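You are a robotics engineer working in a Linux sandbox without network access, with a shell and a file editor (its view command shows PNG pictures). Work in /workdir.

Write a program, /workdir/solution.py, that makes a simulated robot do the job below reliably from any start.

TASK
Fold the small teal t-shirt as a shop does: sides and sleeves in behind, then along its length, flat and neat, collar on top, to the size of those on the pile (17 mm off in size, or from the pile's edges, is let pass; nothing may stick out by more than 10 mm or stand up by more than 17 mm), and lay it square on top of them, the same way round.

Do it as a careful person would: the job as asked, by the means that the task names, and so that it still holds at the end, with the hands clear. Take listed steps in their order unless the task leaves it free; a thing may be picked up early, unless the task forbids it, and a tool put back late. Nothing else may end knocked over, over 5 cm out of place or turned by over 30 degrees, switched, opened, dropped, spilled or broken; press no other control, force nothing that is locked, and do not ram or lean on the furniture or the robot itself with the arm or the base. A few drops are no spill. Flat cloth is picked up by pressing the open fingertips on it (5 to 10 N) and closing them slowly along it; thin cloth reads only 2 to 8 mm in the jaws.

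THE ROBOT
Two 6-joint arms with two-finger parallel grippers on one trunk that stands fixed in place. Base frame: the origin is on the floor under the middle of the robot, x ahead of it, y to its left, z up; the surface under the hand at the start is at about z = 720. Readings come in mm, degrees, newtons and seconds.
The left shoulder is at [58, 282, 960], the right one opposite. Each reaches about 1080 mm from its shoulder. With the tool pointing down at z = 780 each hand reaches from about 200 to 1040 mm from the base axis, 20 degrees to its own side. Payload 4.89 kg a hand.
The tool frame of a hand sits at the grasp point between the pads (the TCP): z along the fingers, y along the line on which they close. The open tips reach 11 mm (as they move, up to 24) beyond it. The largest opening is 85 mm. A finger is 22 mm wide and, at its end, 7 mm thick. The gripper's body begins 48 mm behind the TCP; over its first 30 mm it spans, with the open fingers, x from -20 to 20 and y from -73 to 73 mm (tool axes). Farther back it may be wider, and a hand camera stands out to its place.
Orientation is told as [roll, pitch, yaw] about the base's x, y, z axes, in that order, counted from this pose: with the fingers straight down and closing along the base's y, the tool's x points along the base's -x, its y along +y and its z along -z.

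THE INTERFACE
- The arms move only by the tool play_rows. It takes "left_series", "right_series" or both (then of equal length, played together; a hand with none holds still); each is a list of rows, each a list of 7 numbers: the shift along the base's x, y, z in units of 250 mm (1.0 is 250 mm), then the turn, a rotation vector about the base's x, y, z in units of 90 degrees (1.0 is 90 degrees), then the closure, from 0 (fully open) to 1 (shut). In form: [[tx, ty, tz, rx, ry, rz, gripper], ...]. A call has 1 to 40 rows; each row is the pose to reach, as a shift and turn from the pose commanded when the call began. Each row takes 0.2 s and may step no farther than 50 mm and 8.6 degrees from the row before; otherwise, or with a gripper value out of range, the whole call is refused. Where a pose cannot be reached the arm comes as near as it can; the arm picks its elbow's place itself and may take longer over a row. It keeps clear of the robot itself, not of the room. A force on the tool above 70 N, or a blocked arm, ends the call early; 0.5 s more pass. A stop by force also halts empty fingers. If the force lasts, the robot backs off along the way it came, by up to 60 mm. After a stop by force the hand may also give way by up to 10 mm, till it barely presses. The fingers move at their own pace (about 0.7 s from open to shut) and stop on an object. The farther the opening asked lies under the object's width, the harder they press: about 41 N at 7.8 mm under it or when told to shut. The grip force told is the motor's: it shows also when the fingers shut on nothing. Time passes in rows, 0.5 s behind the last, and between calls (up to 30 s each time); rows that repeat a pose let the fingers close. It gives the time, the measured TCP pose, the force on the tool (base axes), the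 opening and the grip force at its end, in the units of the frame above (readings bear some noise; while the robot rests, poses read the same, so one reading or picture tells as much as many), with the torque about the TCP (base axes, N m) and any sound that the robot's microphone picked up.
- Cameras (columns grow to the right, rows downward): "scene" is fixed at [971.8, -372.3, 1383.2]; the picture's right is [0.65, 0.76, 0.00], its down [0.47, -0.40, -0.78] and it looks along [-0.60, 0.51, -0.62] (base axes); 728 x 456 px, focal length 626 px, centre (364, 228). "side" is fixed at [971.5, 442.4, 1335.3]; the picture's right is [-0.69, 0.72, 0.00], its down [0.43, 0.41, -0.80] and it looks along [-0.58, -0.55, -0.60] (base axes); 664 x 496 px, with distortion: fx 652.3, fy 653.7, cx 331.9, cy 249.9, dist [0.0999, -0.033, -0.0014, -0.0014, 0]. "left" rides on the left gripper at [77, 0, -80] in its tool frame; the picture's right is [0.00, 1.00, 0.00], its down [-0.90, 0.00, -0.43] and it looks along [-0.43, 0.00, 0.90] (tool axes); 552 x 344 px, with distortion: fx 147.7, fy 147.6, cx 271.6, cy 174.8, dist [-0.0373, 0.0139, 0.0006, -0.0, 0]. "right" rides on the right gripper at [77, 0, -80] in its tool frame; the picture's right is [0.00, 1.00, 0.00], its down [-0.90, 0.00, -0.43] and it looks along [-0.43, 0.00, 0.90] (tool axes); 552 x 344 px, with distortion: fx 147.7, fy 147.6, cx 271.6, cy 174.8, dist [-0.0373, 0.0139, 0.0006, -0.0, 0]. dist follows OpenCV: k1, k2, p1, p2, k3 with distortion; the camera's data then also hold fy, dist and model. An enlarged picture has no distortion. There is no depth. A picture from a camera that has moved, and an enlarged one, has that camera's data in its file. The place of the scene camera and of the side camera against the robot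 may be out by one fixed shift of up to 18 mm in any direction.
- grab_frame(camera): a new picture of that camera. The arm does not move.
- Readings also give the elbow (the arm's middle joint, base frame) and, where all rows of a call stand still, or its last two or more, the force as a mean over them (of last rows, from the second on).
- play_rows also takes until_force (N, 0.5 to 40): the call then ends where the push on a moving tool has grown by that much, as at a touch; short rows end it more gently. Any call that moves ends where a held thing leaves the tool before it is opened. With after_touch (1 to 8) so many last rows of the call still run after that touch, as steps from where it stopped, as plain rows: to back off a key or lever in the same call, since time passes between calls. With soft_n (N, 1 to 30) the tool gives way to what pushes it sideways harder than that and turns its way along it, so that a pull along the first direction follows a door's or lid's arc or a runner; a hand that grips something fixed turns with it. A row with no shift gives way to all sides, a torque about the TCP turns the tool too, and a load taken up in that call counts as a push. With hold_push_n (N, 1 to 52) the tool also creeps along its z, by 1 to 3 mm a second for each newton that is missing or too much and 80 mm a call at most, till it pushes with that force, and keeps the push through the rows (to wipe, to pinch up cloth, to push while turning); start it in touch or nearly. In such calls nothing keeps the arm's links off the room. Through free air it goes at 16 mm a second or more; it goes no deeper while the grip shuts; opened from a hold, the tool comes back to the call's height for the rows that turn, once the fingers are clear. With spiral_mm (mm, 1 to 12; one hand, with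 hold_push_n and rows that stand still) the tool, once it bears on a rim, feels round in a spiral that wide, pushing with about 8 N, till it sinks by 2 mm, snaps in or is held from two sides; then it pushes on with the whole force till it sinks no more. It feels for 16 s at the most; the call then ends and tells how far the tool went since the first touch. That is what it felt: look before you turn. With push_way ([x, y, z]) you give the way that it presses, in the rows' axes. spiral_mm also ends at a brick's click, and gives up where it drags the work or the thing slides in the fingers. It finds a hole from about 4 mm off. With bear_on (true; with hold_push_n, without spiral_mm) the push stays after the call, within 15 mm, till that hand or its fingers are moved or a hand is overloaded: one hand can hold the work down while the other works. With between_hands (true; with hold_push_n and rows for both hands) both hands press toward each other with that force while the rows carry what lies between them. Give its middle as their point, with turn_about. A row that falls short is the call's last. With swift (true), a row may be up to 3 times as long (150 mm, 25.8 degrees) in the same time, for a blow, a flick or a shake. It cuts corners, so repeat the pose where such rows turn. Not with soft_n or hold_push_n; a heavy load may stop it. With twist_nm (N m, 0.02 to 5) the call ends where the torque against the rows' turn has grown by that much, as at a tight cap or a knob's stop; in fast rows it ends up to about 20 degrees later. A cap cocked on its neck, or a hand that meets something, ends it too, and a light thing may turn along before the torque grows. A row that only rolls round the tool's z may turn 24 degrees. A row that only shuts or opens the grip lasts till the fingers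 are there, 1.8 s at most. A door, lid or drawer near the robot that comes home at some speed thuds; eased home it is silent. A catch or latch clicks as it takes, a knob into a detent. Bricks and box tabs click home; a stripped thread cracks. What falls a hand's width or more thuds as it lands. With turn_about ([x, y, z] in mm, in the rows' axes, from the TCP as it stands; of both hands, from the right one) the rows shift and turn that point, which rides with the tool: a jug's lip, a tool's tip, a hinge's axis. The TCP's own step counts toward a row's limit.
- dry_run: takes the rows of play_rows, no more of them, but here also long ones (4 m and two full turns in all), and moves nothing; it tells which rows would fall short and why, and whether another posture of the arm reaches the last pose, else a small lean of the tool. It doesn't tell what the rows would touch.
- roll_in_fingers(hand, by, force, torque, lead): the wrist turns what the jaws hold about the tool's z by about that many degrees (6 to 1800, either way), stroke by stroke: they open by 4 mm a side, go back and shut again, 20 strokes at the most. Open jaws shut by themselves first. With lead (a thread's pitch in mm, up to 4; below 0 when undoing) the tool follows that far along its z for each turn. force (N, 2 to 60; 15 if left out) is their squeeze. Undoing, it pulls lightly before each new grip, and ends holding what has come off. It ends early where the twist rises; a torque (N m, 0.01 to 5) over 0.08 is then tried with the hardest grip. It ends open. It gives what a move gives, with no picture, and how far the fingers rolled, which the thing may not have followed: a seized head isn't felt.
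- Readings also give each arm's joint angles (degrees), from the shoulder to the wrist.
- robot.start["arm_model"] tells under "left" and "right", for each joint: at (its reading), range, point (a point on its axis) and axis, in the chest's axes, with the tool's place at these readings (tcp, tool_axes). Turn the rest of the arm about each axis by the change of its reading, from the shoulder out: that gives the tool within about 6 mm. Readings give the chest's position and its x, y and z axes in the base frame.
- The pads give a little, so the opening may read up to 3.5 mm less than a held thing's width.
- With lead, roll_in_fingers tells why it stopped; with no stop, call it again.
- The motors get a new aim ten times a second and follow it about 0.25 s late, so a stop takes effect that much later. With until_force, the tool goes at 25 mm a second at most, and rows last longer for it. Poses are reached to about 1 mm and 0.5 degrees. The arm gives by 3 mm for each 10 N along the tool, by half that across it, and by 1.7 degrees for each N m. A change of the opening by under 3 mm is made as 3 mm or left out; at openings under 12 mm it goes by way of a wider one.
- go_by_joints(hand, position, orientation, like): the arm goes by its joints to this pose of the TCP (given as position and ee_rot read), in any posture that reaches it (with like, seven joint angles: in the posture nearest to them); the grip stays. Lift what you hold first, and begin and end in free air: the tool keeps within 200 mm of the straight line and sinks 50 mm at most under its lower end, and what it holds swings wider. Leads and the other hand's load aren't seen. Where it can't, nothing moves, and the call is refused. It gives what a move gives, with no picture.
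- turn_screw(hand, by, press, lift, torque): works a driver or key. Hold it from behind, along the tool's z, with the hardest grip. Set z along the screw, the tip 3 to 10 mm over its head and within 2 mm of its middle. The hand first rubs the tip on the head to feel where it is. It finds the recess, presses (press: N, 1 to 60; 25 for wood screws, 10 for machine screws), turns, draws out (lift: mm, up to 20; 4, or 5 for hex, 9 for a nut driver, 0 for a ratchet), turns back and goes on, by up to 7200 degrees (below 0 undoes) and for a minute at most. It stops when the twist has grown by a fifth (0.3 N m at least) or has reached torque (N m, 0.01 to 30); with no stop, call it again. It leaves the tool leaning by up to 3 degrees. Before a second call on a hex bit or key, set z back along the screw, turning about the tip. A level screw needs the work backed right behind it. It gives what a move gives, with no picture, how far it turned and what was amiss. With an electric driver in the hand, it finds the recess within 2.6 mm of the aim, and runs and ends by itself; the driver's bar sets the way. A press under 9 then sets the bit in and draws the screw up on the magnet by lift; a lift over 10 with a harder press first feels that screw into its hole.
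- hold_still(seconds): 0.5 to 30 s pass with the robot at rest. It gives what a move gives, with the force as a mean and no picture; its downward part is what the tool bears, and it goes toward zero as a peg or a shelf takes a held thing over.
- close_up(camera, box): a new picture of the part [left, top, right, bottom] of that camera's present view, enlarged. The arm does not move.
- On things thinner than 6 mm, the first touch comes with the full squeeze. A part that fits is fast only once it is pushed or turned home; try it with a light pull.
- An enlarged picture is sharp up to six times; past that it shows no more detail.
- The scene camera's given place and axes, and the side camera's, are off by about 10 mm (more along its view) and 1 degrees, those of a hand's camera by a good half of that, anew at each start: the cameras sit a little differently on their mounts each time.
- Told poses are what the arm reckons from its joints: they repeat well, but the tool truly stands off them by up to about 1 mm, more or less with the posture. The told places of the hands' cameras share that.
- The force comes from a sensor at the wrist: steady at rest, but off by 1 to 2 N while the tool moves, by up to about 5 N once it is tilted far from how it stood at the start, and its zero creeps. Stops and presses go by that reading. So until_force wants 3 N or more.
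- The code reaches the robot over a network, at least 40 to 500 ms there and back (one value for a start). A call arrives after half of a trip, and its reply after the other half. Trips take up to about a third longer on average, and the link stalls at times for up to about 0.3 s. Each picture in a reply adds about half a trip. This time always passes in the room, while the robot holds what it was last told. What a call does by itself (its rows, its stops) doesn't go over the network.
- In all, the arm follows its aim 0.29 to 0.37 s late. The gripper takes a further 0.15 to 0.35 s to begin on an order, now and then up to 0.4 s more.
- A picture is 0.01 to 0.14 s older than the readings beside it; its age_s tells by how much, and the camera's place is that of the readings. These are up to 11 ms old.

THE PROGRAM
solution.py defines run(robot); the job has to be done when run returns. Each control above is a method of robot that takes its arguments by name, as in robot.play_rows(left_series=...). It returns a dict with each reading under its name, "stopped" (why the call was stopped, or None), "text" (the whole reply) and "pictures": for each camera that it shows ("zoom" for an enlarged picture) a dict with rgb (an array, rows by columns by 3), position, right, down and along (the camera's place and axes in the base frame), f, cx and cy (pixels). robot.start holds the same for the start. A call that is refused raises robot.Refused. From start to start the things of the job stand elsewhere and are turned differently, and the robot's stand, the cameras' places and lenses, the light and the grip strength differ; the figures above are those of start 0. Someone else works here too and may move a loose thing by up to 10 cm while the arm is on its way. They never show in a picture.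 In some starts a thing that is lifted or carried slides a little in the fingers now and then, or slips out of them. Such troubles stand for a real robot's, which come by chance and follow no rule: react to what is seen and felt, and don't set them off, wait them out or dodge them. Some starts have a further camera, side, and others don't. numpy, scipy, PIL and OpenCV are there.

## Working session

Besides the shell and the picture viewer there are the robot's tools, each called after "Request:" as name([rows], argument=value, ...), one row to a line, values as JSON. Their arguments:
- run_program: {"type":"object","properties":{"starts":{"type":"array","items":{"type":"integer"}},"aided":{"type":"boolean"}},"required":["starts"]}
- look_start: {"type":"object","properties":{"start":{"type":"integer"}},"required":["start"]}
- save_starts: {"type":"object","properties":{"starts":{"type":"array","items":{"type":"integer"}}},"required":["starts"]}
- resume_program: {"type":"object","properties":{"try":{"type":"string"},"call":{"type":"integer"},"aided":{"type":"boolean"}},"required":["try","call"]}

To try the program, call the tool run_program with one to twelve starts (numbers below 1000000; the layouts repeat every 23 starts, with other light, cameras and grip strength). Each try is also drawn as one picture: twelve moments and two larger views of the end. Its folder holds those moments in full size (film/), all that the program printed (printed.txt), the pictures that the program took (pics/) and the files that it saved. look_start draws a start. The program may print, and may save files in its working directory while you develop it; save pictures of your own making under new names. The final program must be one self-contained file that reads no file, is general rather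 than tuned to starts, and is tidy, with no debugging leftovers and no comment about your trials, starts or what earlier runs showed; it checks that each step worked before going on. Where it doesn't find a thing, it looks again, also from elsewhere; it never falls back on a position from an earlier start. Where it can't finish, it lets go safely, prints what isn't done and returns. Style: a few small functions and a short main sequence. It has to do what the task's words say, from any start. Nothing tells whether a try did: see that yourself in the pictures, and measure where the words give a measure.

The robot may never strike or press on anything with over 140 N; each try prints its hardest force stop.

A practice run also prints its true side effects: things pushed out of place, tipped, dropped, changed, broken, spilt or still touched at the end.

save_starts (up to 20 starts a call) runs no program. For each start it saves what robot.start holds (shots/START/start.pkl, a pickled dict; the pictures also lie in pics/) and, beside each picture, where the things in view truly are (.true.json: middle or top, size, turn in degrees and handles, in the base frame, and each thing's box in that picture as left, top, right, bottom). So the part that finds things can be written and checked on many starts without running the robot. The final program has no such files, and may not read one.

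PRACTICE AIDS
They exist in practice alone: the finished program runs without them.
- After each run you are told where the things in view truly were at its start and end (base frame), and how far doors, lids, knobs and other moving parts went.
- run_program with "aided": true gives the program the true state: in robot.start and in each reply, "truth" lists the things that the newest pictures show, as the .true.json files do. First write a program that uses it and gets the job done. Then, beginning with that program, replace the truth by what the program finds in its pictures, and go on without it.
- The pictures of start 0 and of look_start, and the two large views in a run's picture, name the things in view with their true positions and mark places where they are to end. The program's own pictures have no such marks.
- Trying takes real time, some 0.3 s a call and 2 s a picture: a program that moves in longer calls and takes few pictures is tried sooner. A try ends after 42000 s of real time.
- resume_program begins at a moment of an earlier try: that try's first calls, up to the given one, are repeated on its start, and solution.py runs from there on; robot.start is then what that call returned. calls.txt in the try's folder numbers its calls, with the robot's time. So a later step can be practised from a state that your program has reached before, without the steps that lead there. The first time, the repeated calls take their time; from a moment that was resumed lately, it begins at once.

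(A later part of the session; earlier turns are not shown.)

```bash
cd /workdir/dev; cat p_act.py
```

```text
# ---------------------------------------------------------------- looking

def parked(hand):
    return pose((250, 385 * SIDE[hand]), 300, gap=OPEN)


def approach(arms, spots):
    """Brings hands to these poses from above, once the other hand, unless it holds cloth, has gone aside."""
    ways = {hand: [arms.raised(hand, 90)] + [parked(hand)] * 3 for hand in HANDS if arms.at[hand][6] > 0}
    return arms.move({**ways, **{hand: [arms.raised(hand, 90)] * 2 + [spot] * 2 for hand, spot in spots.items()}})


def view_from(arms, hand, spot):
    approach(arms, {hand: spot})
    arms.last_view = arms.picture(hand)
    return arms.last_view


def look(arms, centre, hand=None, z=6, height=385):
    """The shirt's points, seen from above a place, and from places round it till all of the shirt has shown."""
    pictures = []
    for shift in [(0, 0), (-90, 0), (120, 0), (0, -150), (0, 150)]:
        spot = pose(np.add(centre, shift), height, gap=OPEN)
        pictures.append(view_from(arms, hand or max(HANDS, key=lambda h: arms.spare_reach(h, spot)[0]), spot))
        points, complete = shirt_in(arms, pictures, z)
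        if complete:
            break
    if points is None:
        raise Failed('the teal shirt is nowhere to be seen')
    return points


def look_at_pile(arms, centre, height):
    """The pile's box, seen from above a place, or else from places round it."""
    for shift in [(0, 40), (-90, 90), (90, 90), (0, 160)]:
        found = pile_points(arms, view_from(arms, 'right', pose(np.add(centre, shift), 380, gap=OPEN)), height - RIM)
        if found:
            return pile_box(*found)
    raise Failed('the pile was not found')


def pile_height(arms, pictures):
    """How high the pile is, from where the rays to the middle of its top shirt meet."""
    found = [(arms.camera(picture)[0], pile_points(arms, picture, 50)) for picture in pictures]
    rays = np.array([(camera, [*pile_box(*top).centre, 50]) for camera, top in found if top])
    if len(rays) < 2:
        raise Failed("the pile's height could not be measured")
    cameras, middles = rays.swapaxes(0, 1)
    slopes = (middles - cameras) / (middles - cameras)[:, 2:]
    slopes -= slopes.mean(0)
    return 50 + RIM - (slopes * middles).sum() / ((slopes ** 2).sum() + 1e-4)


def first_look(arms):
    """Sets the table frame roughly, with the heap straight ahead; returns the heap's place."""
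    pictures = [dict(arms.robot.start['pictures'][hand], hand=hand) for hand in HANDS]
    for yaw, lean in [(0, -20), (0, 20), (60, 0), (-60, 0), (0, 0)]:
        patches = [shirt_points(arms, p, 25, centre=(600, 0), half=(500, 800)) for p in pictures]
        if any(patch is not None for patch in patches):
            heap = np.vstack([patch for patch in patches if patch is not None]).mean(0)
            edge = find_edge(arms, pictures, heap)
            if edge:
                arms.shift_frame(*edge)
                return np.array([np.linalg.norm(heap - edge[0]), 0])
        arms.move({hand: [pose(arms.at[hand], 385, yaw, (lean, 0), OPEN)] * 2 for hand in HANDS})
        pictures += [arms.picture(hand) for hand in HANDS]
    raise Failed("the shirt and the table's edge were not found")


def look_around(arms, heap):
    """Pictures the table from several sides, calibrates the cameras on that and refines the table frame."""
    pictures = []
    views = [(-60, 215, 385, 0, 0), (0, 190, 330, -75, 0), (0, 230, 260, 0, 14), (0, 250, 340, 65, 0)]
    for x, y, z, yaw, lean in views:
        arms.move({hand: [pose(heap + (x, y * side), z, yaw * side, (lean, 0), OPEN)] * 2
                   for hand, side in SIDE.items()})
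        pictures += [arms.picture(hand) for hand in HANDS]
    calibrate(arms, pictures)
    edge = find_edge(arms, pictures, heap)
    if edge:
        arms.shift_frame(*edge)
    return pictures


def survey(arms):
    """Sets the table frame on the free lane; returns the heap's place, the pile's box and its height."""
    heap = first_look(arms)
    pictures = look_around(arms, heap)
    sightings = [found[0].mean(0) for found in (pile_points(arms, picture, 50) for picture in pictures) if found]
    pile = look_at_pile(arms, np.median(sightings, 0) if sightings else parked('right')[:2], 60)
    half = (abs(pile.axis[0]) * pile.width + abs(pile.axis[1]) * pile.length) / 2
    arms.wall[1] = table_end(arms, pictures[1::2], pile.centre[1] - half - 25) - WALL_GAP
    pictures += [arms.last_view, view_from(arms, 'right', pose(pile.centre + (0, 170), 350, gap=OPEN))]
    height = pile_height(arms, pictures)
    pile = look_at_pile(arms, pile.centre, height)
    leftmost = left_bound(arms, pictures[::2], 200) - SPAN / 2 - 25
    between_arms = (arms.base['left'][1] + arms.base['right'][1]) / 2
    lane = min(max(between_arms, pile.centre[1] + half + SPAN / 2 + 45), leftmost)
    arms.wall[1] -= lane
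    arms.shift_frame((0, lane), 0)
    return heap - (0, lane), pile._replace(centre=pile.centre - (0, lane)), height


# ---------------------------------------------------------------- handling cloth

def over_edge(arms, hand, grip, bite):
    """The pose with the open fingertips pressed down, one on the table and one inside the cloth's edge."""
    z = np.interp(bite.gap, [30, 47], [-0.4, -1.4])
    middle = grip.edge - grip.outward * (bite.depth - bite.gap / 2)
    slants = np.arange(-45, 45.1, 0.5)
    for swing in sorted(range(-75, 76, 15), key=lambda angle: abs(angle - 1)):
        outward = toward(heading(grip.outward) + swing)
        yaw, along, tilt = jaw_yaw(outward, grip.yaw), perp(outward), outward * (grip.lean @ outward - bite.tilt)
        options = np.array([pose(middle, z, yaw, along * slant + tilt, bite.gap) for slant in slants])
        best = np.argmin(arms.shortfall(hand, options, 16) + np.abs(slants - grip.lean @ along) / 9)
        if arms.spare_reach(hand, options[best])[0] > 10:
            return options[best] + pose(along * np.clip(slants[best] / 2, -6, 6), 0)    # slanted, it stands on corners
    raise OutOfReach(f'the {hand} hand does not reach the cloth')


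def seen_closely(arms, hand, grip):
    """The grip, set on the cloth's edge or corner as the hovering hand sees it."""
    points = shirt_points(arms, arms.picture(hand), centre=grip.edge, half=(70, 70), res=1.0)
    if points is not None:
        ahead, aside = (points - grip.edge) @ grip.outward, np.abs((points - grip.edge) @ perp(grip.outward))
        best = np.argmax(ahead - 0.9 * aside - 99 * (aside > 15))
        if -14 < ahead[best] < 30 and aside[best] <= 15:
            return grip._replace(edge=points[best])
    return grip


def touch_down(arms, spots):
    """Lowers the fingertips till they bear on the cloth; returns each hand's push, or None where it was stopped."""
    unloaded = {hand: arms.push(hand) for hand in spots}
    if not arms.move({hand: [spot + pose((0, 0), 18), spot, spot] for hand, spot in spots.items()}, [48, 11, 48]):
        return None
    for _ in range(3):
        light = [hand for hand in spots if arms.push(hand) - unloaded[hand] < 3]
        if light:
            arms.move({hand: [arms.shifted(hand, up=-1.5)] for hand in light})
    return {hand: arms.push(hand) - unloaded[hand] for hand in spots}


def pinch(arms, grips, bite, refine=True):
    """Presses the open fingertips across the cloth's edge, shuts them and lifts a little; retries a miss."""
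    if any(np.linalg.norm(a.edge - b.edge) < 55 for a, b in combinations(grips.values(), 2)):
        raise Mishap('the places to pinch lie too close together')
    for deeper in (0, 5, 10):
        approach(arms, {hand: over_edge(arms, hand, grip, bite) + pose((0, 0), 110) for hand, grip in grips.items()})
        aims = {hand: seen_closely(arms, hand, grip) if refine else grip for hand, grip in grips.items()}
        wider = bite._replace(depth=bite.depth + deeper, gap=bite.gap + deeper)
        pushes = touch_down(arms, {hand: over_edge(arms, hand, grip, wider) for hand, grip in aims.items()})
        if pushes:
            ease = {hand: (-grip.outward * bite.shove, np.clip((pushes[hand] - bite.force) / 3, -2.5, 3))
                    for hand, grip in grips.items()}
            arms.move({hand: [arms.shifted(hand, xy, up), arms.shifted(hand, xy, up, 0), arms.shifted(hand, xy, 17, 0)]
                       for hand, (xy, up) in ease.items()})
            grips = {hand: grip for hand, grip in grips.items() if not arms.holds(hand, bite.thickness * (deeper < 10))}
        if not grips:
            return
        thin = {hand: grip.outward for hand, grip in grips.items() if arms.holds(hand)}
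        if thin:
            arms.move({hand: [arms.shifted(hand, up=-10)] for hand in thin})
            let_go(arms, thin, bite.gap)
    raise Mishap('the cloth could not be pinched')


def let_go(arms, onward, gap=28, up=70):
    """Opens the hands and draws them off the cloth, each along its own way."""
    arms.move({hand: [arms.shifted(hand, way * far, high, gap) for far, high in [(0, 0), (26, 6), (34, up)]]
               for hand, way in onward.items()})


def carry(arms, ways, step=48):
    """Moves hands that hold cloth, and checks that they got there and still hold it."""
    arrived = arms.move(ways, step)
    if not all(arms.holds(hand) for hand in ways):
        raise Slipped('the shirt slipped from the fingers')
    if not arrived:
        raise Failed('an arm was stopped while carrying the shirt')


def hang_and_lay(arms, span, goal, yaws, widest=SPAN):
    """Lifts the shirt clear, pulls it taut and drags it in over the table's edge; returns how far in it got."""
    def abreast(*stations):
        return {hand: [pose((x, goal[1] + side * span / 2), z, yaws[hand], (lean, 0)) for x, z, lean in stations]
                for hand, side in SIDE.items()}

    carry(arms, {hand: [arms.raised(hand, 110), *way] for hand, way in abreast((0, 450, 0)).items()})
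    arms.move({hand: [arms.shifted(hand, LEFT * side * 60)] for hand, side in SIDE.items()}, step=3, until_force=3)
    span = min(widest, arms.at['left'][1] - arms.at['right'][1] - 5)
    last = goal[0]
    while last > 0 and not all(arms.reaches(hand, way[0]) for hand, way in abreast((last, 8, -15)).items()):
        last -= 10
    for out, low in [(-80, 110), (-70, 190), (-50, 260), (-10, 320), (50, 340)]:
        dip = [(out - 10, 380, 0), (out, low, 0), (out + 10 + low, 40, -15)]
        if arms.can_move(abreast(*dip)):
            break
    carry(arms, abreast(*dip, (last, 8, -15)))
    arms.move({hand: [arms.shifted(hand, LEFT * side * -7)] for hand, side in SIDE.items()})    # taut cloth snaps back
    return last


def lay_hem(arms, goal, yaw):
    """Lays out the shirt that hangs by its hem. Where one arm is too short for that, the other pulls it on."""
    laid = hang_and_lay(arms, 260, goal, dict.fromkeys(HANDS, yaw))
    let_go(arms, dict.fromkeys(HANDS, AHEAD), 32, 150)
    if laid < goal[0] - 30:
        hand = max(HANDS, key=lambda hand: arms.spare_reach(hand, pose(goal, 8))[0])
        pinch(arms, {hand: Grip(np.array([laid + 10, goal[1]]), AHEAD, FACING[hand])}, HEM)
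        carry(arms, {hand: [pose(goal, 8, FACING[hand], (-15, 0))]}, 20)
        let_go(arms, {hand: AHEAD}, 32, 100)


def turn_over(arms, targets, height, bow=(0, 0)):
    """Carries the held edges over in an arc, which may bow aside."""
    reach = max(np.linalg.norm(target[:2] - arms.at[hand][:2]) for hand, target in targets.items())
    share = np.linspace(0, 1, int(reach / 35) + 3)[1:, None]
    along = share / 2 + (1 - np.cos(np.pi * share)) / 4
    arc = pose(bow, height - 16) * np.abs(np.sin(np.pi * share)) ** 0.6
    carry(arms, {hand: list(arms.at[hand] * (1 - along) + target * along + arc) for hand, target in targets.items()})


# ---------------------------------------------------------------- spreading

def take_heap(arms, points):
    """Pinches the two tips of the shirt that lie farthest apart, and returns the distance between the hands."""
    hull = cv2.convexHull(points.astype(np.float32))[:, 0]
    tips = max(combinations(hull, 2), key=lambda pair: np.linalg.norm(pair[0] - pair[1]))
    tips = sorted(tips, key=lambda tip: -tip[1])
    across = -perp(unit(tips[0] - tips[1]))
    grips = {}
    for hand, tip, inset in zip(HANDS, tips, (20, 28)):
        middle = tip + inset * unit(points[np.linalg.norm(points - tip, axis=1) < 55].mean(0) - tip)
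        grips[hand] = Grip(middle, across, heading(across) + FACING[hand], perp(across) * -8 * SIDE[hand])
    pinch(arms, grips, HEAP, refine=False)
    return np.linalg.norm(arms.at['left'][:2] - arms.at['right'][:2])


def hem_corners(points, outward):
    """The corners of the edge that faces this way, by the side they lie on; None where that is no open hem."""
    corners = {hand: extreme(points, outward + LEFT * SIDE[hand] * 0.8) for hand in HANDS}
    return corners if 250 < np.linalg.norm(corners['left'] - corners['right']) < 360 else None


def open_up(arms, points, lane, pile):
    """Shakes the heap out by its tips, then if need be by its sleeves, so that it lies open with the hem near."""
    widest = 2 * min(clearance(pile, (x, lane)) for x in range(0, 400, 10)) - 50
    hang_and_lay(arms, take_heap(arms, points), (400, lane), FACING, widest)
    held = arms.at['left'][:2]
    let_go(arms, {'left': AHEAD}, 44)
    points = look(arms, (held[0] - 200, held[1]), 'left')
    corners = hem_corners(points, -AHEAD)
    if corners and corners['left'][0] > 10 and abs(corners['left'][0] - corners['right'][0]) < 55:
        let_go(arms, {'right': AHEAD}, 32, 150)
        return
    distance = np.linalg.norm(points - held, axis=1)
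    sleeve = extreme(points[(distance > 130) & (distance < 205)], unit((-0.3, 1)))
    pinch(arms, {'left': Grip(sleeve + AHEAD * 12, LEFT, 0)}, LOOSE_SLEEVE)
    hang_and_lay(arms, 370, (350, lane), FACING, widest)
    let_go(arms, dict.fromkeys(HANDS, AHEAD), 32, 150)


def strain(arms, end, lane):
    """How much reach an arm lacks to pinch, with upright fingers, the hem of a strip that was laid to this place."""
    return max(20 - arms.spare_reach(hand, pose((end + 10, lane + 85 * side), 0))[0] for hand, side in SIDE.items())


def hem_place(arms, pile):
    """Where the hem is to lie: far in but in easy reach, with the shirt clear of the pile; or else just far in."""
    def drawback(place):
        end, lane = place
        gap = min(clearance(pile, (x, lane - (SPAN / 2 if x < end - 250 else 165))) for x in range(0, end, 20))
        return (3 * max(0, 50 - gap) + np.interp(strain(arms, end, lane), [30, 110, 125], [0, 50, 200])
                + np.interp(end, [390, 430, 480], [65, 20, 0]) - 0.1 * lane)

    places = [place for place in product(range(390, 481, 10), range(-100, 1, 10)) if strain(arms, *place) < 125]
    return min(places, key=drawback, default=(430, 0))


def open_hem(points, outward):
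    corners = hem_corners(points, outward)
    if not corners:
        raise Mishap('the hem does not lie open')
    return corners


def lay_by_hem(arms, points, way, goal):
< truncated lines 291-451 >
..."Folds both sides in, to the pile's width; returns the strip's points."""
    left = Side(flat, 'left', (pile.width - SPREAD) / 2)
    points = fold_side(arms, left, flat, pile)
    excess = np.mean([left.bound(points, station) for station in (70, 110, 150)]) - left.crease
    return fold_side(arms, Side(flat, 'right', left.crease - np.clip(excess / 2, -4, 5)), points, pile)


def swing_round(arms, strip, goal):
    """Presses on both ends of the strip and slides it round to another place."""
    far = max(HANDS, key=lambda hand: arms.spare_reach(hand, pose(strip.centre - strip.axis * 170, 0))[0])
    ways = {hand: [] for hand in HANDS}
    for share in np.linspace(0, 1, 5):
        middle, axis = (1 - share) * np.array(strip[:2]) + share * np.array(goal[:2])
        for hand, along, z in [(far, -170, 3), (OTHER[far], 140, 6)]:
            ways[hand].append(pose(middle + unit(axis) * along, z, heading(-axis), gap=47))
    approach(arms, {hand: way[0] + pose((0, 0), 80) for hand, way in ways.items()})
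    if touch_down(arms, {hand: way[0] for hand, way in ways.items()}):
        arms.move({hand: [arms.at[hand] + spot - way[0] for spot in way[1:]] for hand, way in ways.items()}, step=12)
    arms.move({hand: [arms.raised(hand, 60), arms.shifted(hand, unit((arms.base[hand] - at[:3])[:2]) * 150, 120)]
               for hand, at in arms.at.items()})


def strip_in_reach(arms, points):
    """The strip's points and box, once it lies square to the robot, so that both hands reach its hem."""
    strip = whole(fit_box(points, -AHEAD, (0.5, 0.87)))
    backward = perp(unit(arms.base['left'] - arms.base['right']))
    if abs(backward[1]) < 0.4:
        return points, strip
    goal = strip._replace(centre=np.array([205, -64 * backward[1]]), axis=backward)
    swing_round(arms, strip, goal)
    points = look(arms, goal.centre, z=8)
    return points, fit_box(points, backward, (0.5, 0.87))


def take_hem(arms, points, strip):
    """Pinches the strip's hem on both sides of its middle, near enough to it to keep the turned-in sides shut."""
    middle = np.median(profile(points, strip.centre, strip.axis, np.arange(30, 131, 20) - strip.length / 2).mean(1))
    across = (points - strip.centre) @ perp(strip.axis) - middle
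    for out in (TUNE.get('out', 45), 46):
        with suppress(OutOfReach):
            return pinch(arms, {hand: Grip(extreme(points[np.abs(across + side * out) < 2], -strip.axis), -strip.axis,
                                           heading(-strip.axis) + FACING[hand], perp(strip.axis) * side * TUNE.get('sl', 9))
                                for hand, side in SIDE.items()}, STRIP)
    raise OutOfReach("the hands do not reach the strip's hem")


def hem_target(arms, hand, strip, crease):
    """The pose in which a hand lays the hem down. A fold mirrors the bite; the fingers keep their slant along it."""
    held = {hand: at[:2] - 0.18 * at[4:6] for hand, at in arms.at.items()}      # slanted fingers hold by a corner
    forward, side, at = -strip.axis, SIDE[hand], arms.at[hand]
    swing = at[3] - heading(forward) - FACING[hand]
    slant = np.clip(-side * at[4:6] @ perp(toward(heading(forward) + swing)), TUNE.get('sl', 9), TUNE.get('keep', 40))
    flap = (held[hand] - crease) @ forward - 0.15 * abs(swing) - 1
    out = (held['left'] - held['right']) @ perp(forward) / 2 - 0.18 * slant
    return pose(crease - forward * flap + perp(forward) * side * out, 26,
                *slanted(hand, heading(forward) - 0.4 * swing, [35], -side * slant)[0])


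def fold_length(arms, points, strip, pile):
    """Turns the hem over onto the collar end; returns the packet's box, its axis toward the crease."""
    crease = strip.centre + strip.axis * (strip.length / 2 - pile.length - 2)
    take_hem(arms, points, strip)
    turn_over(arms, {hand: hem_target(arms, hand, strip, crease) for hand in HANDS}, 140)
    let_go(arms, dict.fromkeys(HANDS, strip.axis))
    along = (look(arms, strip.centre + strip.axis * strip.length / 4, z=14, height=300) - strip.centre) @ strip.axis
    ends = np.percentile(along, 1) - 3, max(np.percentile(along, 99.9) + 2, strip.length / 2 - 2)
    if abs(ends[1] - ends[0] - pile.length) > 60:
        raise Mishap('the length fold did not hold')
    return Box(strip.centre + strip.axis * np.mean(ends), -strip.axis, ends[1] - ends[0], strip.width)


def fold(arms, heap, pile):
    """Spreads and folds the shirt, beginning anew after a mishap; returns the packet's box."""
    for tries_left in (2, 1, 0):
        try:
            points = fold_sides(arms, spread(arms, heap, pile), pile)
            return fold_length(arms, *strip_in_reach(arms, points), pile)
        except Mishap as problem:
            if not tries_left:
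                raise
            print('Beginning anew:', problem)
            withdraw(arms)
            heap = look(arms, (220, 0)).mean(0)


# ---------------------------------------------------------------- stacking

def crease_pose(arms, hand, box, along, z, pitch, hold):
    """A pose on the crease. Reach and room are gained by pitching about it, as any other turn would skew the layers."""
    skew = hold.skew * toward(np.interp(z, [90, 125], [0, 90]))
    place = box.centre + box.axis * (along - skew[0]) + perp(box.axis) * hold.across
    pitch = min(pitch, hold.pitch)
    pitches = np.arange(pitch - 15, np.interp(z, [0, 220], [46, 77]), 1.5)
    options = np.array([pose(place, z + skew[1], *turn)
                        for turn in slanted(hand, heading(box.axis), pitches, hold.slant)])
    return options[np.argmin(arms.shortfall(hand, options) + np.abs(pitches - pitch) / 9)]


def laying_way(arms, hand, pile, height, length, hold, lack=0):
    """The poses that hang the shirt's ends over the pile's far edge and draw its crease to the near one."""
    far = pile.length / 2 + 25 - 1.3 * lack
    near = 39 - hold.pitch / 3 - length / 2         # from steeper fingers the crease flops back farther
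    return np.array([crease_pose(arms, hand, pile, along, height + up, pitch, hold) for along, up, pitch in [
        (far - 60, 260, 20), (far, 255, 20), (far, 185 + min(50, 2 * lack), 20),
        (near + 140, 165, 25), (near + 75, 90, 35), (near + 28, 26, 45), (near, 20, 45)]])


def crease_grip(packet, hand, hold):
    return Grip(packet.centre + packet.axis * packet.length / 2 + perp(packet.axis) * hold.across, packet.axis,
                heading(packet.axis) + FACING[hand], perp(packet.axis) * hold.slant)


def choose_holds(arms, packet, pile, height):
    """How the hands hold the crease, slanted as little as lets them lay it; also how much reach or room each lacks."""
    def feasible(hand, hold):
        slant = over_edge(arms, hand, crease_grip(packet, hand, hold), CREASE)[4:6] @ perp(packet.axis)
        hold = hold._replace(slant=slant)
        return hold, arms.shortfall(hand, laying_way(arms, hand, pile, height, pile.length, hold)).max()

    def best(hand, slants, pitches):
        options = [feasible(hand, Hold(slant, pitch, 66 * SIDE[hand])) for slant, pitch in product(slants, pitches)]
        return min(options, key=lambda option: option[1] - 0.7 * option[0].pitch)

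    right, cramped = best('right', range(5, -20, -3), (45, 24, 3))
    left, lack = best('left', np.arange(np.clip(right.slant - 10, -30, -5), -31, -3), [right.pitch])
    return {'left': left, 'right': right}, {'left': lack, 'right': cramped}


def handy_place(arms, packet, pile, height):
    """Where the pile had best stand while the shirt is laid on it: where it is, unless an arm lacks reach or room."""
    outline = [packet.centre + packet.axis * along * packet.length + perp(packet.axis) * across * packet.width
               for along, across in product(np.linspace(-0.5, 0.5, 9), repeat=2)]
    costs = []
    for far, angle in [(0, 0), *product(range(60, 161, 20), (0, 20, 41))]:
        moved = pile._replace(centre=pile.centre + toward(heading(pile.axis) + 90 + angle) * far)
        cost = 9 * bool(far) + far / 20 + angle / 20
        clear = min(clearance(moved, point) for point in outline) > 30 and moved.centre[0] > 150
        if not costs or clear and cost < min(costs)[0]:
            holds, lack = choose_holds(arms, packet, moved, height)
            awkward = 1.5 * max(0, -12 - holds['left'].slant) + (45 - holds['right'].pitch) / 6
            costs.append((cost + awkward + 2 * lack['left'] + lack['right'], *moved.centre))
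    return np.array(min(costs)[1:])


def slide_pile(arms, pile, height, place):
    """Slides the whole pile, with the fingertips pressed on its middle; returns its box."""
    spot = pose(pile.centre, height, heading(pile.axis), gap=OPEN)
    approach(arms, {'right': spot + pose((0, 0), 60)})
    arms.move({'right': [spot + pose((0, 0), 25)]})
    arms.move({'right': [spot + pose((0, 0), -25)]}, step=3, until_force=3)
    arms.move({'right': [arms.at['right']] * 4 + [arms.shifted('right', place - pile.centre)]}, step=8, hold_push_n=8)
    arms.resync('right')
    arms.move({'right': [arms.shifted('right', up=60)]})
    return look_at_pile(arms, place, height)


def push_pile(arms, pile, place):
    """Pushes the pile to a place, with the open fingertips against the left side of its lowest shirt."""
    way, inward = place - pile.centre, -perp(pile.axis)
    side = pile.centre - inward * (pile.width / 2 - 10) - pile.axis * 70 * (unit(way) @ pile.axis)
    push = np.array([pose(side + way * share - inward * off, z, heading(inward), inward * 35, OPEN)
                     for share, off, z in [(0, 45, 110), (0, 45, -5), (0, 0, -5), (1, 0, -5), (1, 45, 110)]])
    hand = min(HANDS[::-1], key=lambda hand: arms.shortfall(hand, push).max())
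    if not (approach(arms, {hand: push[0]}) and arms.move({hand: list(push[1:4])}, 12, until_force=25)):
        raise Failed('the pile could not be pushed back to its place')
    arms.move({hand: [arms.shifted(hand, -inward * 35), push[4]]})


@contextmanager
def within_reach(arms, packet, pile, height):
    """Has the pile stand where both hands can lay the shirt on it, and puts it back afterwards."""
    place = handy_place(arms, packet, pile, height)
    if np.allclose(place, pile.centre):
        yield pile
        return
    moved = slide_pile(arms, pile, height, place)
    try:
        yield moved
    finally:
        withdraw(arms)
        push_pile(arms, moved, pile.centre)


def lift_packet(arms, packet, height, holds):
    """Pinches the crease and lifts the folded shirt till it hangs clear of the pile; returns the holds as taken."""
    pinch(arms, {hand: crease_grip(packet, hand, hold) for hand, hold in holds.items()}, CREASE, refine=False)
    middle, sideways = np.mean([arms.at[hand][:2] for hand in HANDS], 0), perp(packet.axis)
    holds = {hand: Hold(at[4:6] @ sideways, holds[hand].pitch, (at[:2] - packet.centre) @ sideways,
                        (at[:2] - middle) @ packet.axis) for hand, at in arms.at.items()}
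    carry(arms, {hand: [crease_pose(arms, hand, packet, along, height + up, 0, hold)
                        for along, up in [(80, 70), (30, 190), (30, 260)]] for hand, hold in holds.items()}, 35)
    return holds


def stack(arms, packet, pile, height):
    """Lays the folded shirt on the pile from the far edge, so that the collar comes on top."""
    holds, lack = choose_holds(arms, packet, pile, height)
    holds = lift_packet(arms, packet, height, holds)
    sway = TUNE.get('sway', 0) + 1.5 + min(5, lack['right'] / 8) - 0.18 * holds['right'].slant    # slanted fingers push the cloth aside
    aim = pile._replace(centre=pile.centre + perp(pile.axis) * sway)
    carry(arms, {hand: list(laying_way(arms, hand, aim, height, packet.length, hold, lack['left']))
                 for hand, hold in holds.items()}, [35, 35, 20] + [22] * 4)
    let_go(arms, dict.fromkeys(HANDS, -pile.axis), 26, 8)
    arms.move({'left': [arms.shifted('left', LEFT * 50, 70)], 'right': [arms.shifted('right', up=70)]})


def pat(arms, pile, height):
    """Presses the shirt flat, spot by spot: along its middle first, then along its sides."""
    yaw = heading(pile.axis) + FACING['right']
    for across, z in [(-25, 7), (25, 7), (-75, 5), (75, 5)]:
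        spots = [pose(pile.centre + pile.axis * along + perp(pile.axis) * across, height, yaw, gap=45)
                 for along in (-74, -46, 32, 60)]
        approach(arms, {'right': spots[0] + pose((0, 0), 55)})
        arms.move({'right': [spot + pose((0, 0), up) for spot in spots for up in (48, z, z, 48)]}, [48, 22, 48, 48] * 4)


def tuck(arms, pile, height, side, path):
    """Pushes what overhangs one side of the pile back in, spot by spot."""
    outward, yaw = perp(pile.axis) * side, heading(pile.axis) + FACING['right']
    way = [pose(pile.centre + pile.axis * along + outward * (pile.width / 2 + out), height + up, yaw, gap=30)
           for along in (-30, 20, 70) for out, up in path]
    approach(arms, {'right': way[0] + pose((0, 0), 70)})
    arms.move({'right': way + [way[-1] + pose((0, 0), 70)]}, ([48] + [12] * (len(path) - 2) + [48]) * 3 + [48])


def check_result(arms, pile, height):
    points = look(arms, pile.centre + (0, 30), 'right', z=height + 12, height=380) - pile.centre
    for way, size in [(pile.axis, pile.length), (perp(pile.axis), pile.width)]:
        ends = np.percentile(points @ way, (0.1, 99.9))
        if max(abs(ends[1] - ends[0] - size), *np.abs(np.abs(ends) - size / 2)) > TOLERANCE:
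            raise Failed("the shirt lies on the pile, but is off the pile's size or edges")
    if not shows_print(arms, arms.last_view):
        raise Failed('the shirt lies on the pile, but not with its front on top')


def check_place(arms, pile, height):
    points = look(arms, pile.centre + (0, 30), 'right', z=height + 12, height=380)
    if np.linalg.norm(points.mean(0) - pile.centre) > 45:
        raise Failed('the shirt lies on the pile, but the pile is not in its place')


def withdraw(arms):
    """Sets down what the hands still hold and takes them clear."""
    holding = arms.shut()
    if holding:
        to_lane = (200, 0) - np.mean([arms.at[hand][:2] for hand in holding], 0)
        if min(arms.at[hand][2] for hand in holding) > 120:
            arms.move({hand: [arms.shifted(hand, to_lane), arms.shifted(hand, to_lane, 90 - arms.at[hand][2])]
                       for hand in holding})
        arms.move({hand: [arms.shifted(hand, gap=40)] * 2 for hand in holding})
    arms.move({hand: [arms.raised(hand, 150), parked(hand)] for hand in HANDS})


def run(robot):
    arms = Arms(robot)
    try:
        heap, pile, height = survey(arms)
        packet = fold(arms, heap, pile)
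        pile = look_at_pile(arms, pile.centre, height)
        with within_reach(arms, packet, pile, height) as handy:
            stack(arms, packet, handy, height)
            pat(arms, handy, height)
            check_result(arms, handy, height)
        check_place(arms, pile, height)
    except (Failed, robot.Refused) as problem:
        print('Not done:', problem)
    withdraw(arms)
```

```bash
cd /workdir/dev; sed -n 286,455p p_act.py
```

```text
        raise Mishap('the hem does not lie open')
    return corners


def lay_by_hem(arms, points, way, goal):
    """Takes the hem, which faces this way, by its corners and lays the shirt out again, collar near."""
    corners = open_hem(points, way)
    along = unit(corners['left'] - corners['right'])
    outward = -perp(along) * way[0]
    yaw = FACING['left']        # both cameras away from the pile
    pinch(arms, {hand: Grip(corners[hand] - along * SIDE[hand] * 16, outward, yaw) for hand in HANDS}, HEM)
    lay_hem(arms, goal, yaw)


def turn_by_hem(arms, points, goal):
    """Takes each near hem corner with the opposite hand and lays the shirt out again, collar near, same face up."""
    corners = open_hem(points, -AHEAD)
    outward = perp(unit(corners['left'] - corners['right']))
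    first = max(HANDS, key=lambda hand: arms.spare_reach(hand, pose(corners[hand] + AHEAD * 230, 0))[0])
    second, side = OTHER[first], SIDE[first]
    inward = perp(outward) * -side
    leans = {hand: LEFT * -15 * SIDE[hand] for hand in HANDS}       # these keep the wrists apart
    pinch(arms, {first: Grip(corners[second] + inward * 16, outward, FACING[first])}, HEM)
    yaw, bearing = arms.at[first][3], heading(-inward)
    carry(arms, {first: [pose(corners[first] + toward(bearing + turn) * radius, z, yaw + turn, leans[first])
                         for turn, radius, z in [(12 * side, 265, 70), (45 * side, 230, 130), (85 * side, 230, 120)]]})
    near = shirt_points(arms, view_from(arms, second, pose(corners[first], 150, FACING[first], leans[second], 32)),
                        centre=corners[first], half=(90, 90), res=1.0)
    corner = corners[first] if near is None else extreme(near, outward + inward * 0.6)
    pinch(arms, {second: Grip(corner - inward * 16, outward, FACING[first], leans[second])}, HEM)
    middle = (arms.at[first][:2] + arms.at[second][:2]) / 2
    carry(arms, {hand: [pose(middle + toward(side * angle) * radius, z, side * yaw, leans[hand] * (1 - angle / 90))
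                        for angle, z, yaw in [(0, 200, first_yaw), (45, 380, 45), (90, 450, 90)]]
                 for hand, radius, first_yaw in [(first, 115, 0), (second, -115, -40)]})
    lay_hem(arms, goal, FACING[second])


def whole(box):
    """The shirt's box, made up by what of its collar end hangs over the table's edge."""
    hidden = np.clip(LENGTH - box.length, 0, 90) * ((box.centre + box.axis * box.length / 2)[0] < -10)
    return box._replace(centre=box.centre + box.axis * hidden / 2, length=box.length + hidden)


def body_box(points):
    """The flat shirt's box, its axis from the middle of the hem end to the middle of the collar, where that shows."""
    box = fit_box(points, -AHEAD, (0.1, 0.5))
    stations = np.array([-0.3 * box.length, box.length / 2 - 20])
    middle = profile(points, box.centre, box.axis, stations).mean(1)
    slope = np.diff(middle)[0] / np.diff(stations)[0] * (box.length > LENGTH - 15)
    return whole(box._replace(centre=box.centre + perp(box.axis) * (middle[0] - slope * stations[0]),
                              axis=unit(box.axis + slope * perp(box.axis))))


def lies_flat(points):
    """Whether the outline is that of a t-shirt spread on the table with the collar near."""
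    body = body_box(points)
    bounds = profile(points, body.centre, body.axis, np.array([-0.4, -0.1, 0.22, 0.48]) * body.length)
    hem, waist, sleeves, collar = np.diff(bounds)[:, 0]
    return (body.centre[0] > 145 and body.axis[0] < -0.97 and 420 < body.length < 465
            and min(hem, waist) > 270 and sleeves > 315 and collar < 180)


def lies_smooth(points):
    """Whether the flat shirt has no pleats and both its sleeves stand well out."""
    body = body_box(points)
    along, across = (points - body.centre) @ body.axis + body.length / 2, (points - body.centre) @ perp(body.axis)
    area = 4 * ((np.abs(across) < 160) & (along < 370)).sum()
    hem = np.ptp(profile(points, body.centre, body.axis, [-0.4 * body.length]))
    return area > AREA and hem > 301 and min(across.max(), -across.min()) > 172


def spread(arms, heap, pile):
    """Brings the shirt to lie flat and face down, collar near; returns its points."""
    goal = hem_place(arms, pile)
    open_up(arms, look(arms, heap, z=8, height=330), goal[1] / 2, pile)
    points = look(arms, (190, goal[1] / 2))
    if shows_print(arms, arms.last_view):
        lay_by_hem(arms, points, -AHEAD, goal)
    else:
        turn_by_hem(arms, points, goal)
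    for tries_left in (2, 1, 0):
        points = look(arms, (goal[0] - 200, goal[1]))
        if shows_print(arms, arms.last_view):
            raise Mishap('the shirt lies face up')
        if lies_flat(points) and (lies_smooth(points) or not tries_left):
            return points
        if tries_left:
            with suppress(OutOfReach):
                lay_by_hem(arms, points, AHEAD, goal)
    raise Mishap('the shirt does not lie flat')


# ---------------------------------------------------------------- folding

class Side:
    """One hand's half of the flat shirt. Places on it are so far from the collar's end and so far out."""

    def __init__(self, flat, hand, crease):
        self.flat, self.hand, self.crease, self.body = flat, hand, crease, body_box(flat)
        self.collar = self.body.centre + self.body.axis * self.body.length / 2
        self.outward = -perp(self.body.axis) * SIDE[hand]
        self.hip = self.body.length - 55

    def place(self, station, out):
        return self.collar - self.body.axis * station + self.outward * out

    def station(self, points):
        return (self.collar - points) @ self.body.axis

    def bound(self, points, station):
        """How far out the cloth reaches at this station."""
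        bounds = profile(points, self.collar, self.body.axis, np.arange(-15, 16, 5) - station)
        return abs(np.median(bounds[:, HANDS.index(self.hand)]))

    def sleeve_tip(self, points, beyond=0):
        stations = self.station(points)
        return extreme(points[(stations > beyond) & (stations < 200)], self.outward + self.body.axis / 5)


def fold_edge(arms, side, points):
    """Turns the side's edge in, held near the hem."""
    edge = side.bound(points, side.hip)
    spot = pose(side.place(side.hip, edge), 0)
    hand = side.hand if arms.spare_reach(side.hand, spot)[0] > -90 else OTHER[side.hand]
    pinch(arms, {hand: Grip(spot[:2], side.outward, 0)}, SIDE_EDGE)
    target = side.place(side.hip - 4, 2 * side.crease - max(edge, 159) + 6)
    turn_over(arms, {hand: pose(target, 16, arms.at[hand][3], side.outward * 25)}, 50)


def fold_sleeve(arms, side, points, pile):
    """Turns the sleeve in, back to the station that it was dragged from, and draws it on till the crease is right."""
    hand, outward = side.hand, side.outward
    dragged = np.clip(side.station(side.sleeve_tip(points)) - side.station(side.sleeve_tip(side.flat)), 15, 65)
    tip = side.sleeve_tip(points, 100 + min(dragged, 50))
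    inset = max(0, 52 - clearance(pile, tip))
    pinch(arms, {hand: Grip(tip - outward * inset, outward, 0)}, SLEEVE, refine=not inset)
    span = (arms.at[hand][:2] - side.collar) @ outward
    station = side.station(arms.at[hand][:2]) - dragged - 6
    target = pose(side.place(station, 2 * side.crease - span + 20), 24, arms.at[hand][3])
    turn_over(arms, {hand: target}, 80, -side.body.axis * dragged * 0.4)
    for gain, lean in [(1.5, 0), (2, 45)]:
        near = shirt_points(arms, arms.wide_picture(hand), centre=side.place(120, side.crease), half=(130, 70), res=1.0)
        excess = 0 if near is None else side.bound(near, 85) - side.crease
        target = target + pose(-outward * np.clip(gain * excess, 0, 40), 0, 0, outward * lean)
        carry(arms, {hand: [target]})


def fold_side(arms, side, points, pile):
    """Turns one side in, first its edge, then its sleeve, each again if it still sticks out; returns the points."""
    def sticks_out(stations):
        return max(side.bound(points, station) for station in stations) > side.crease + 35

    for turn, stations in [(fold_edge, [side.hip]), (partial(fold_sleeve, pile=pile), [60, 100, 140, 180])]:
        for _ in range(3):
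            if sticks_out(stations):
                with suppress(Slipped):
                    turn(arms, side, points)
                let_go(arms, dict.fromkeys(arms.shut(), -side.outward))
                points = look(arms, side.body.centre, side.hand, z=8)
        if sticks_out(stations):
            raise Mishap(f'the {side.hand} side does not stay folded')
    return points


def fold_sides(arms, flat, pile):
    """Folds both sides in, to the pile's width; returns the strip's points."""
    left = Side(flat, 'left', (pile.width - SPREAD) / 2)
    points = fold_side(arms, left, flat, pile)
    excess = np.mean([left.bound(points, station) for station in (70, 110, 150)]) - left.crease
    return fold_side(arms, Side(flat, 'right', left.crease - np.clip(excess / 2, -4, 5)), points, pile)
```

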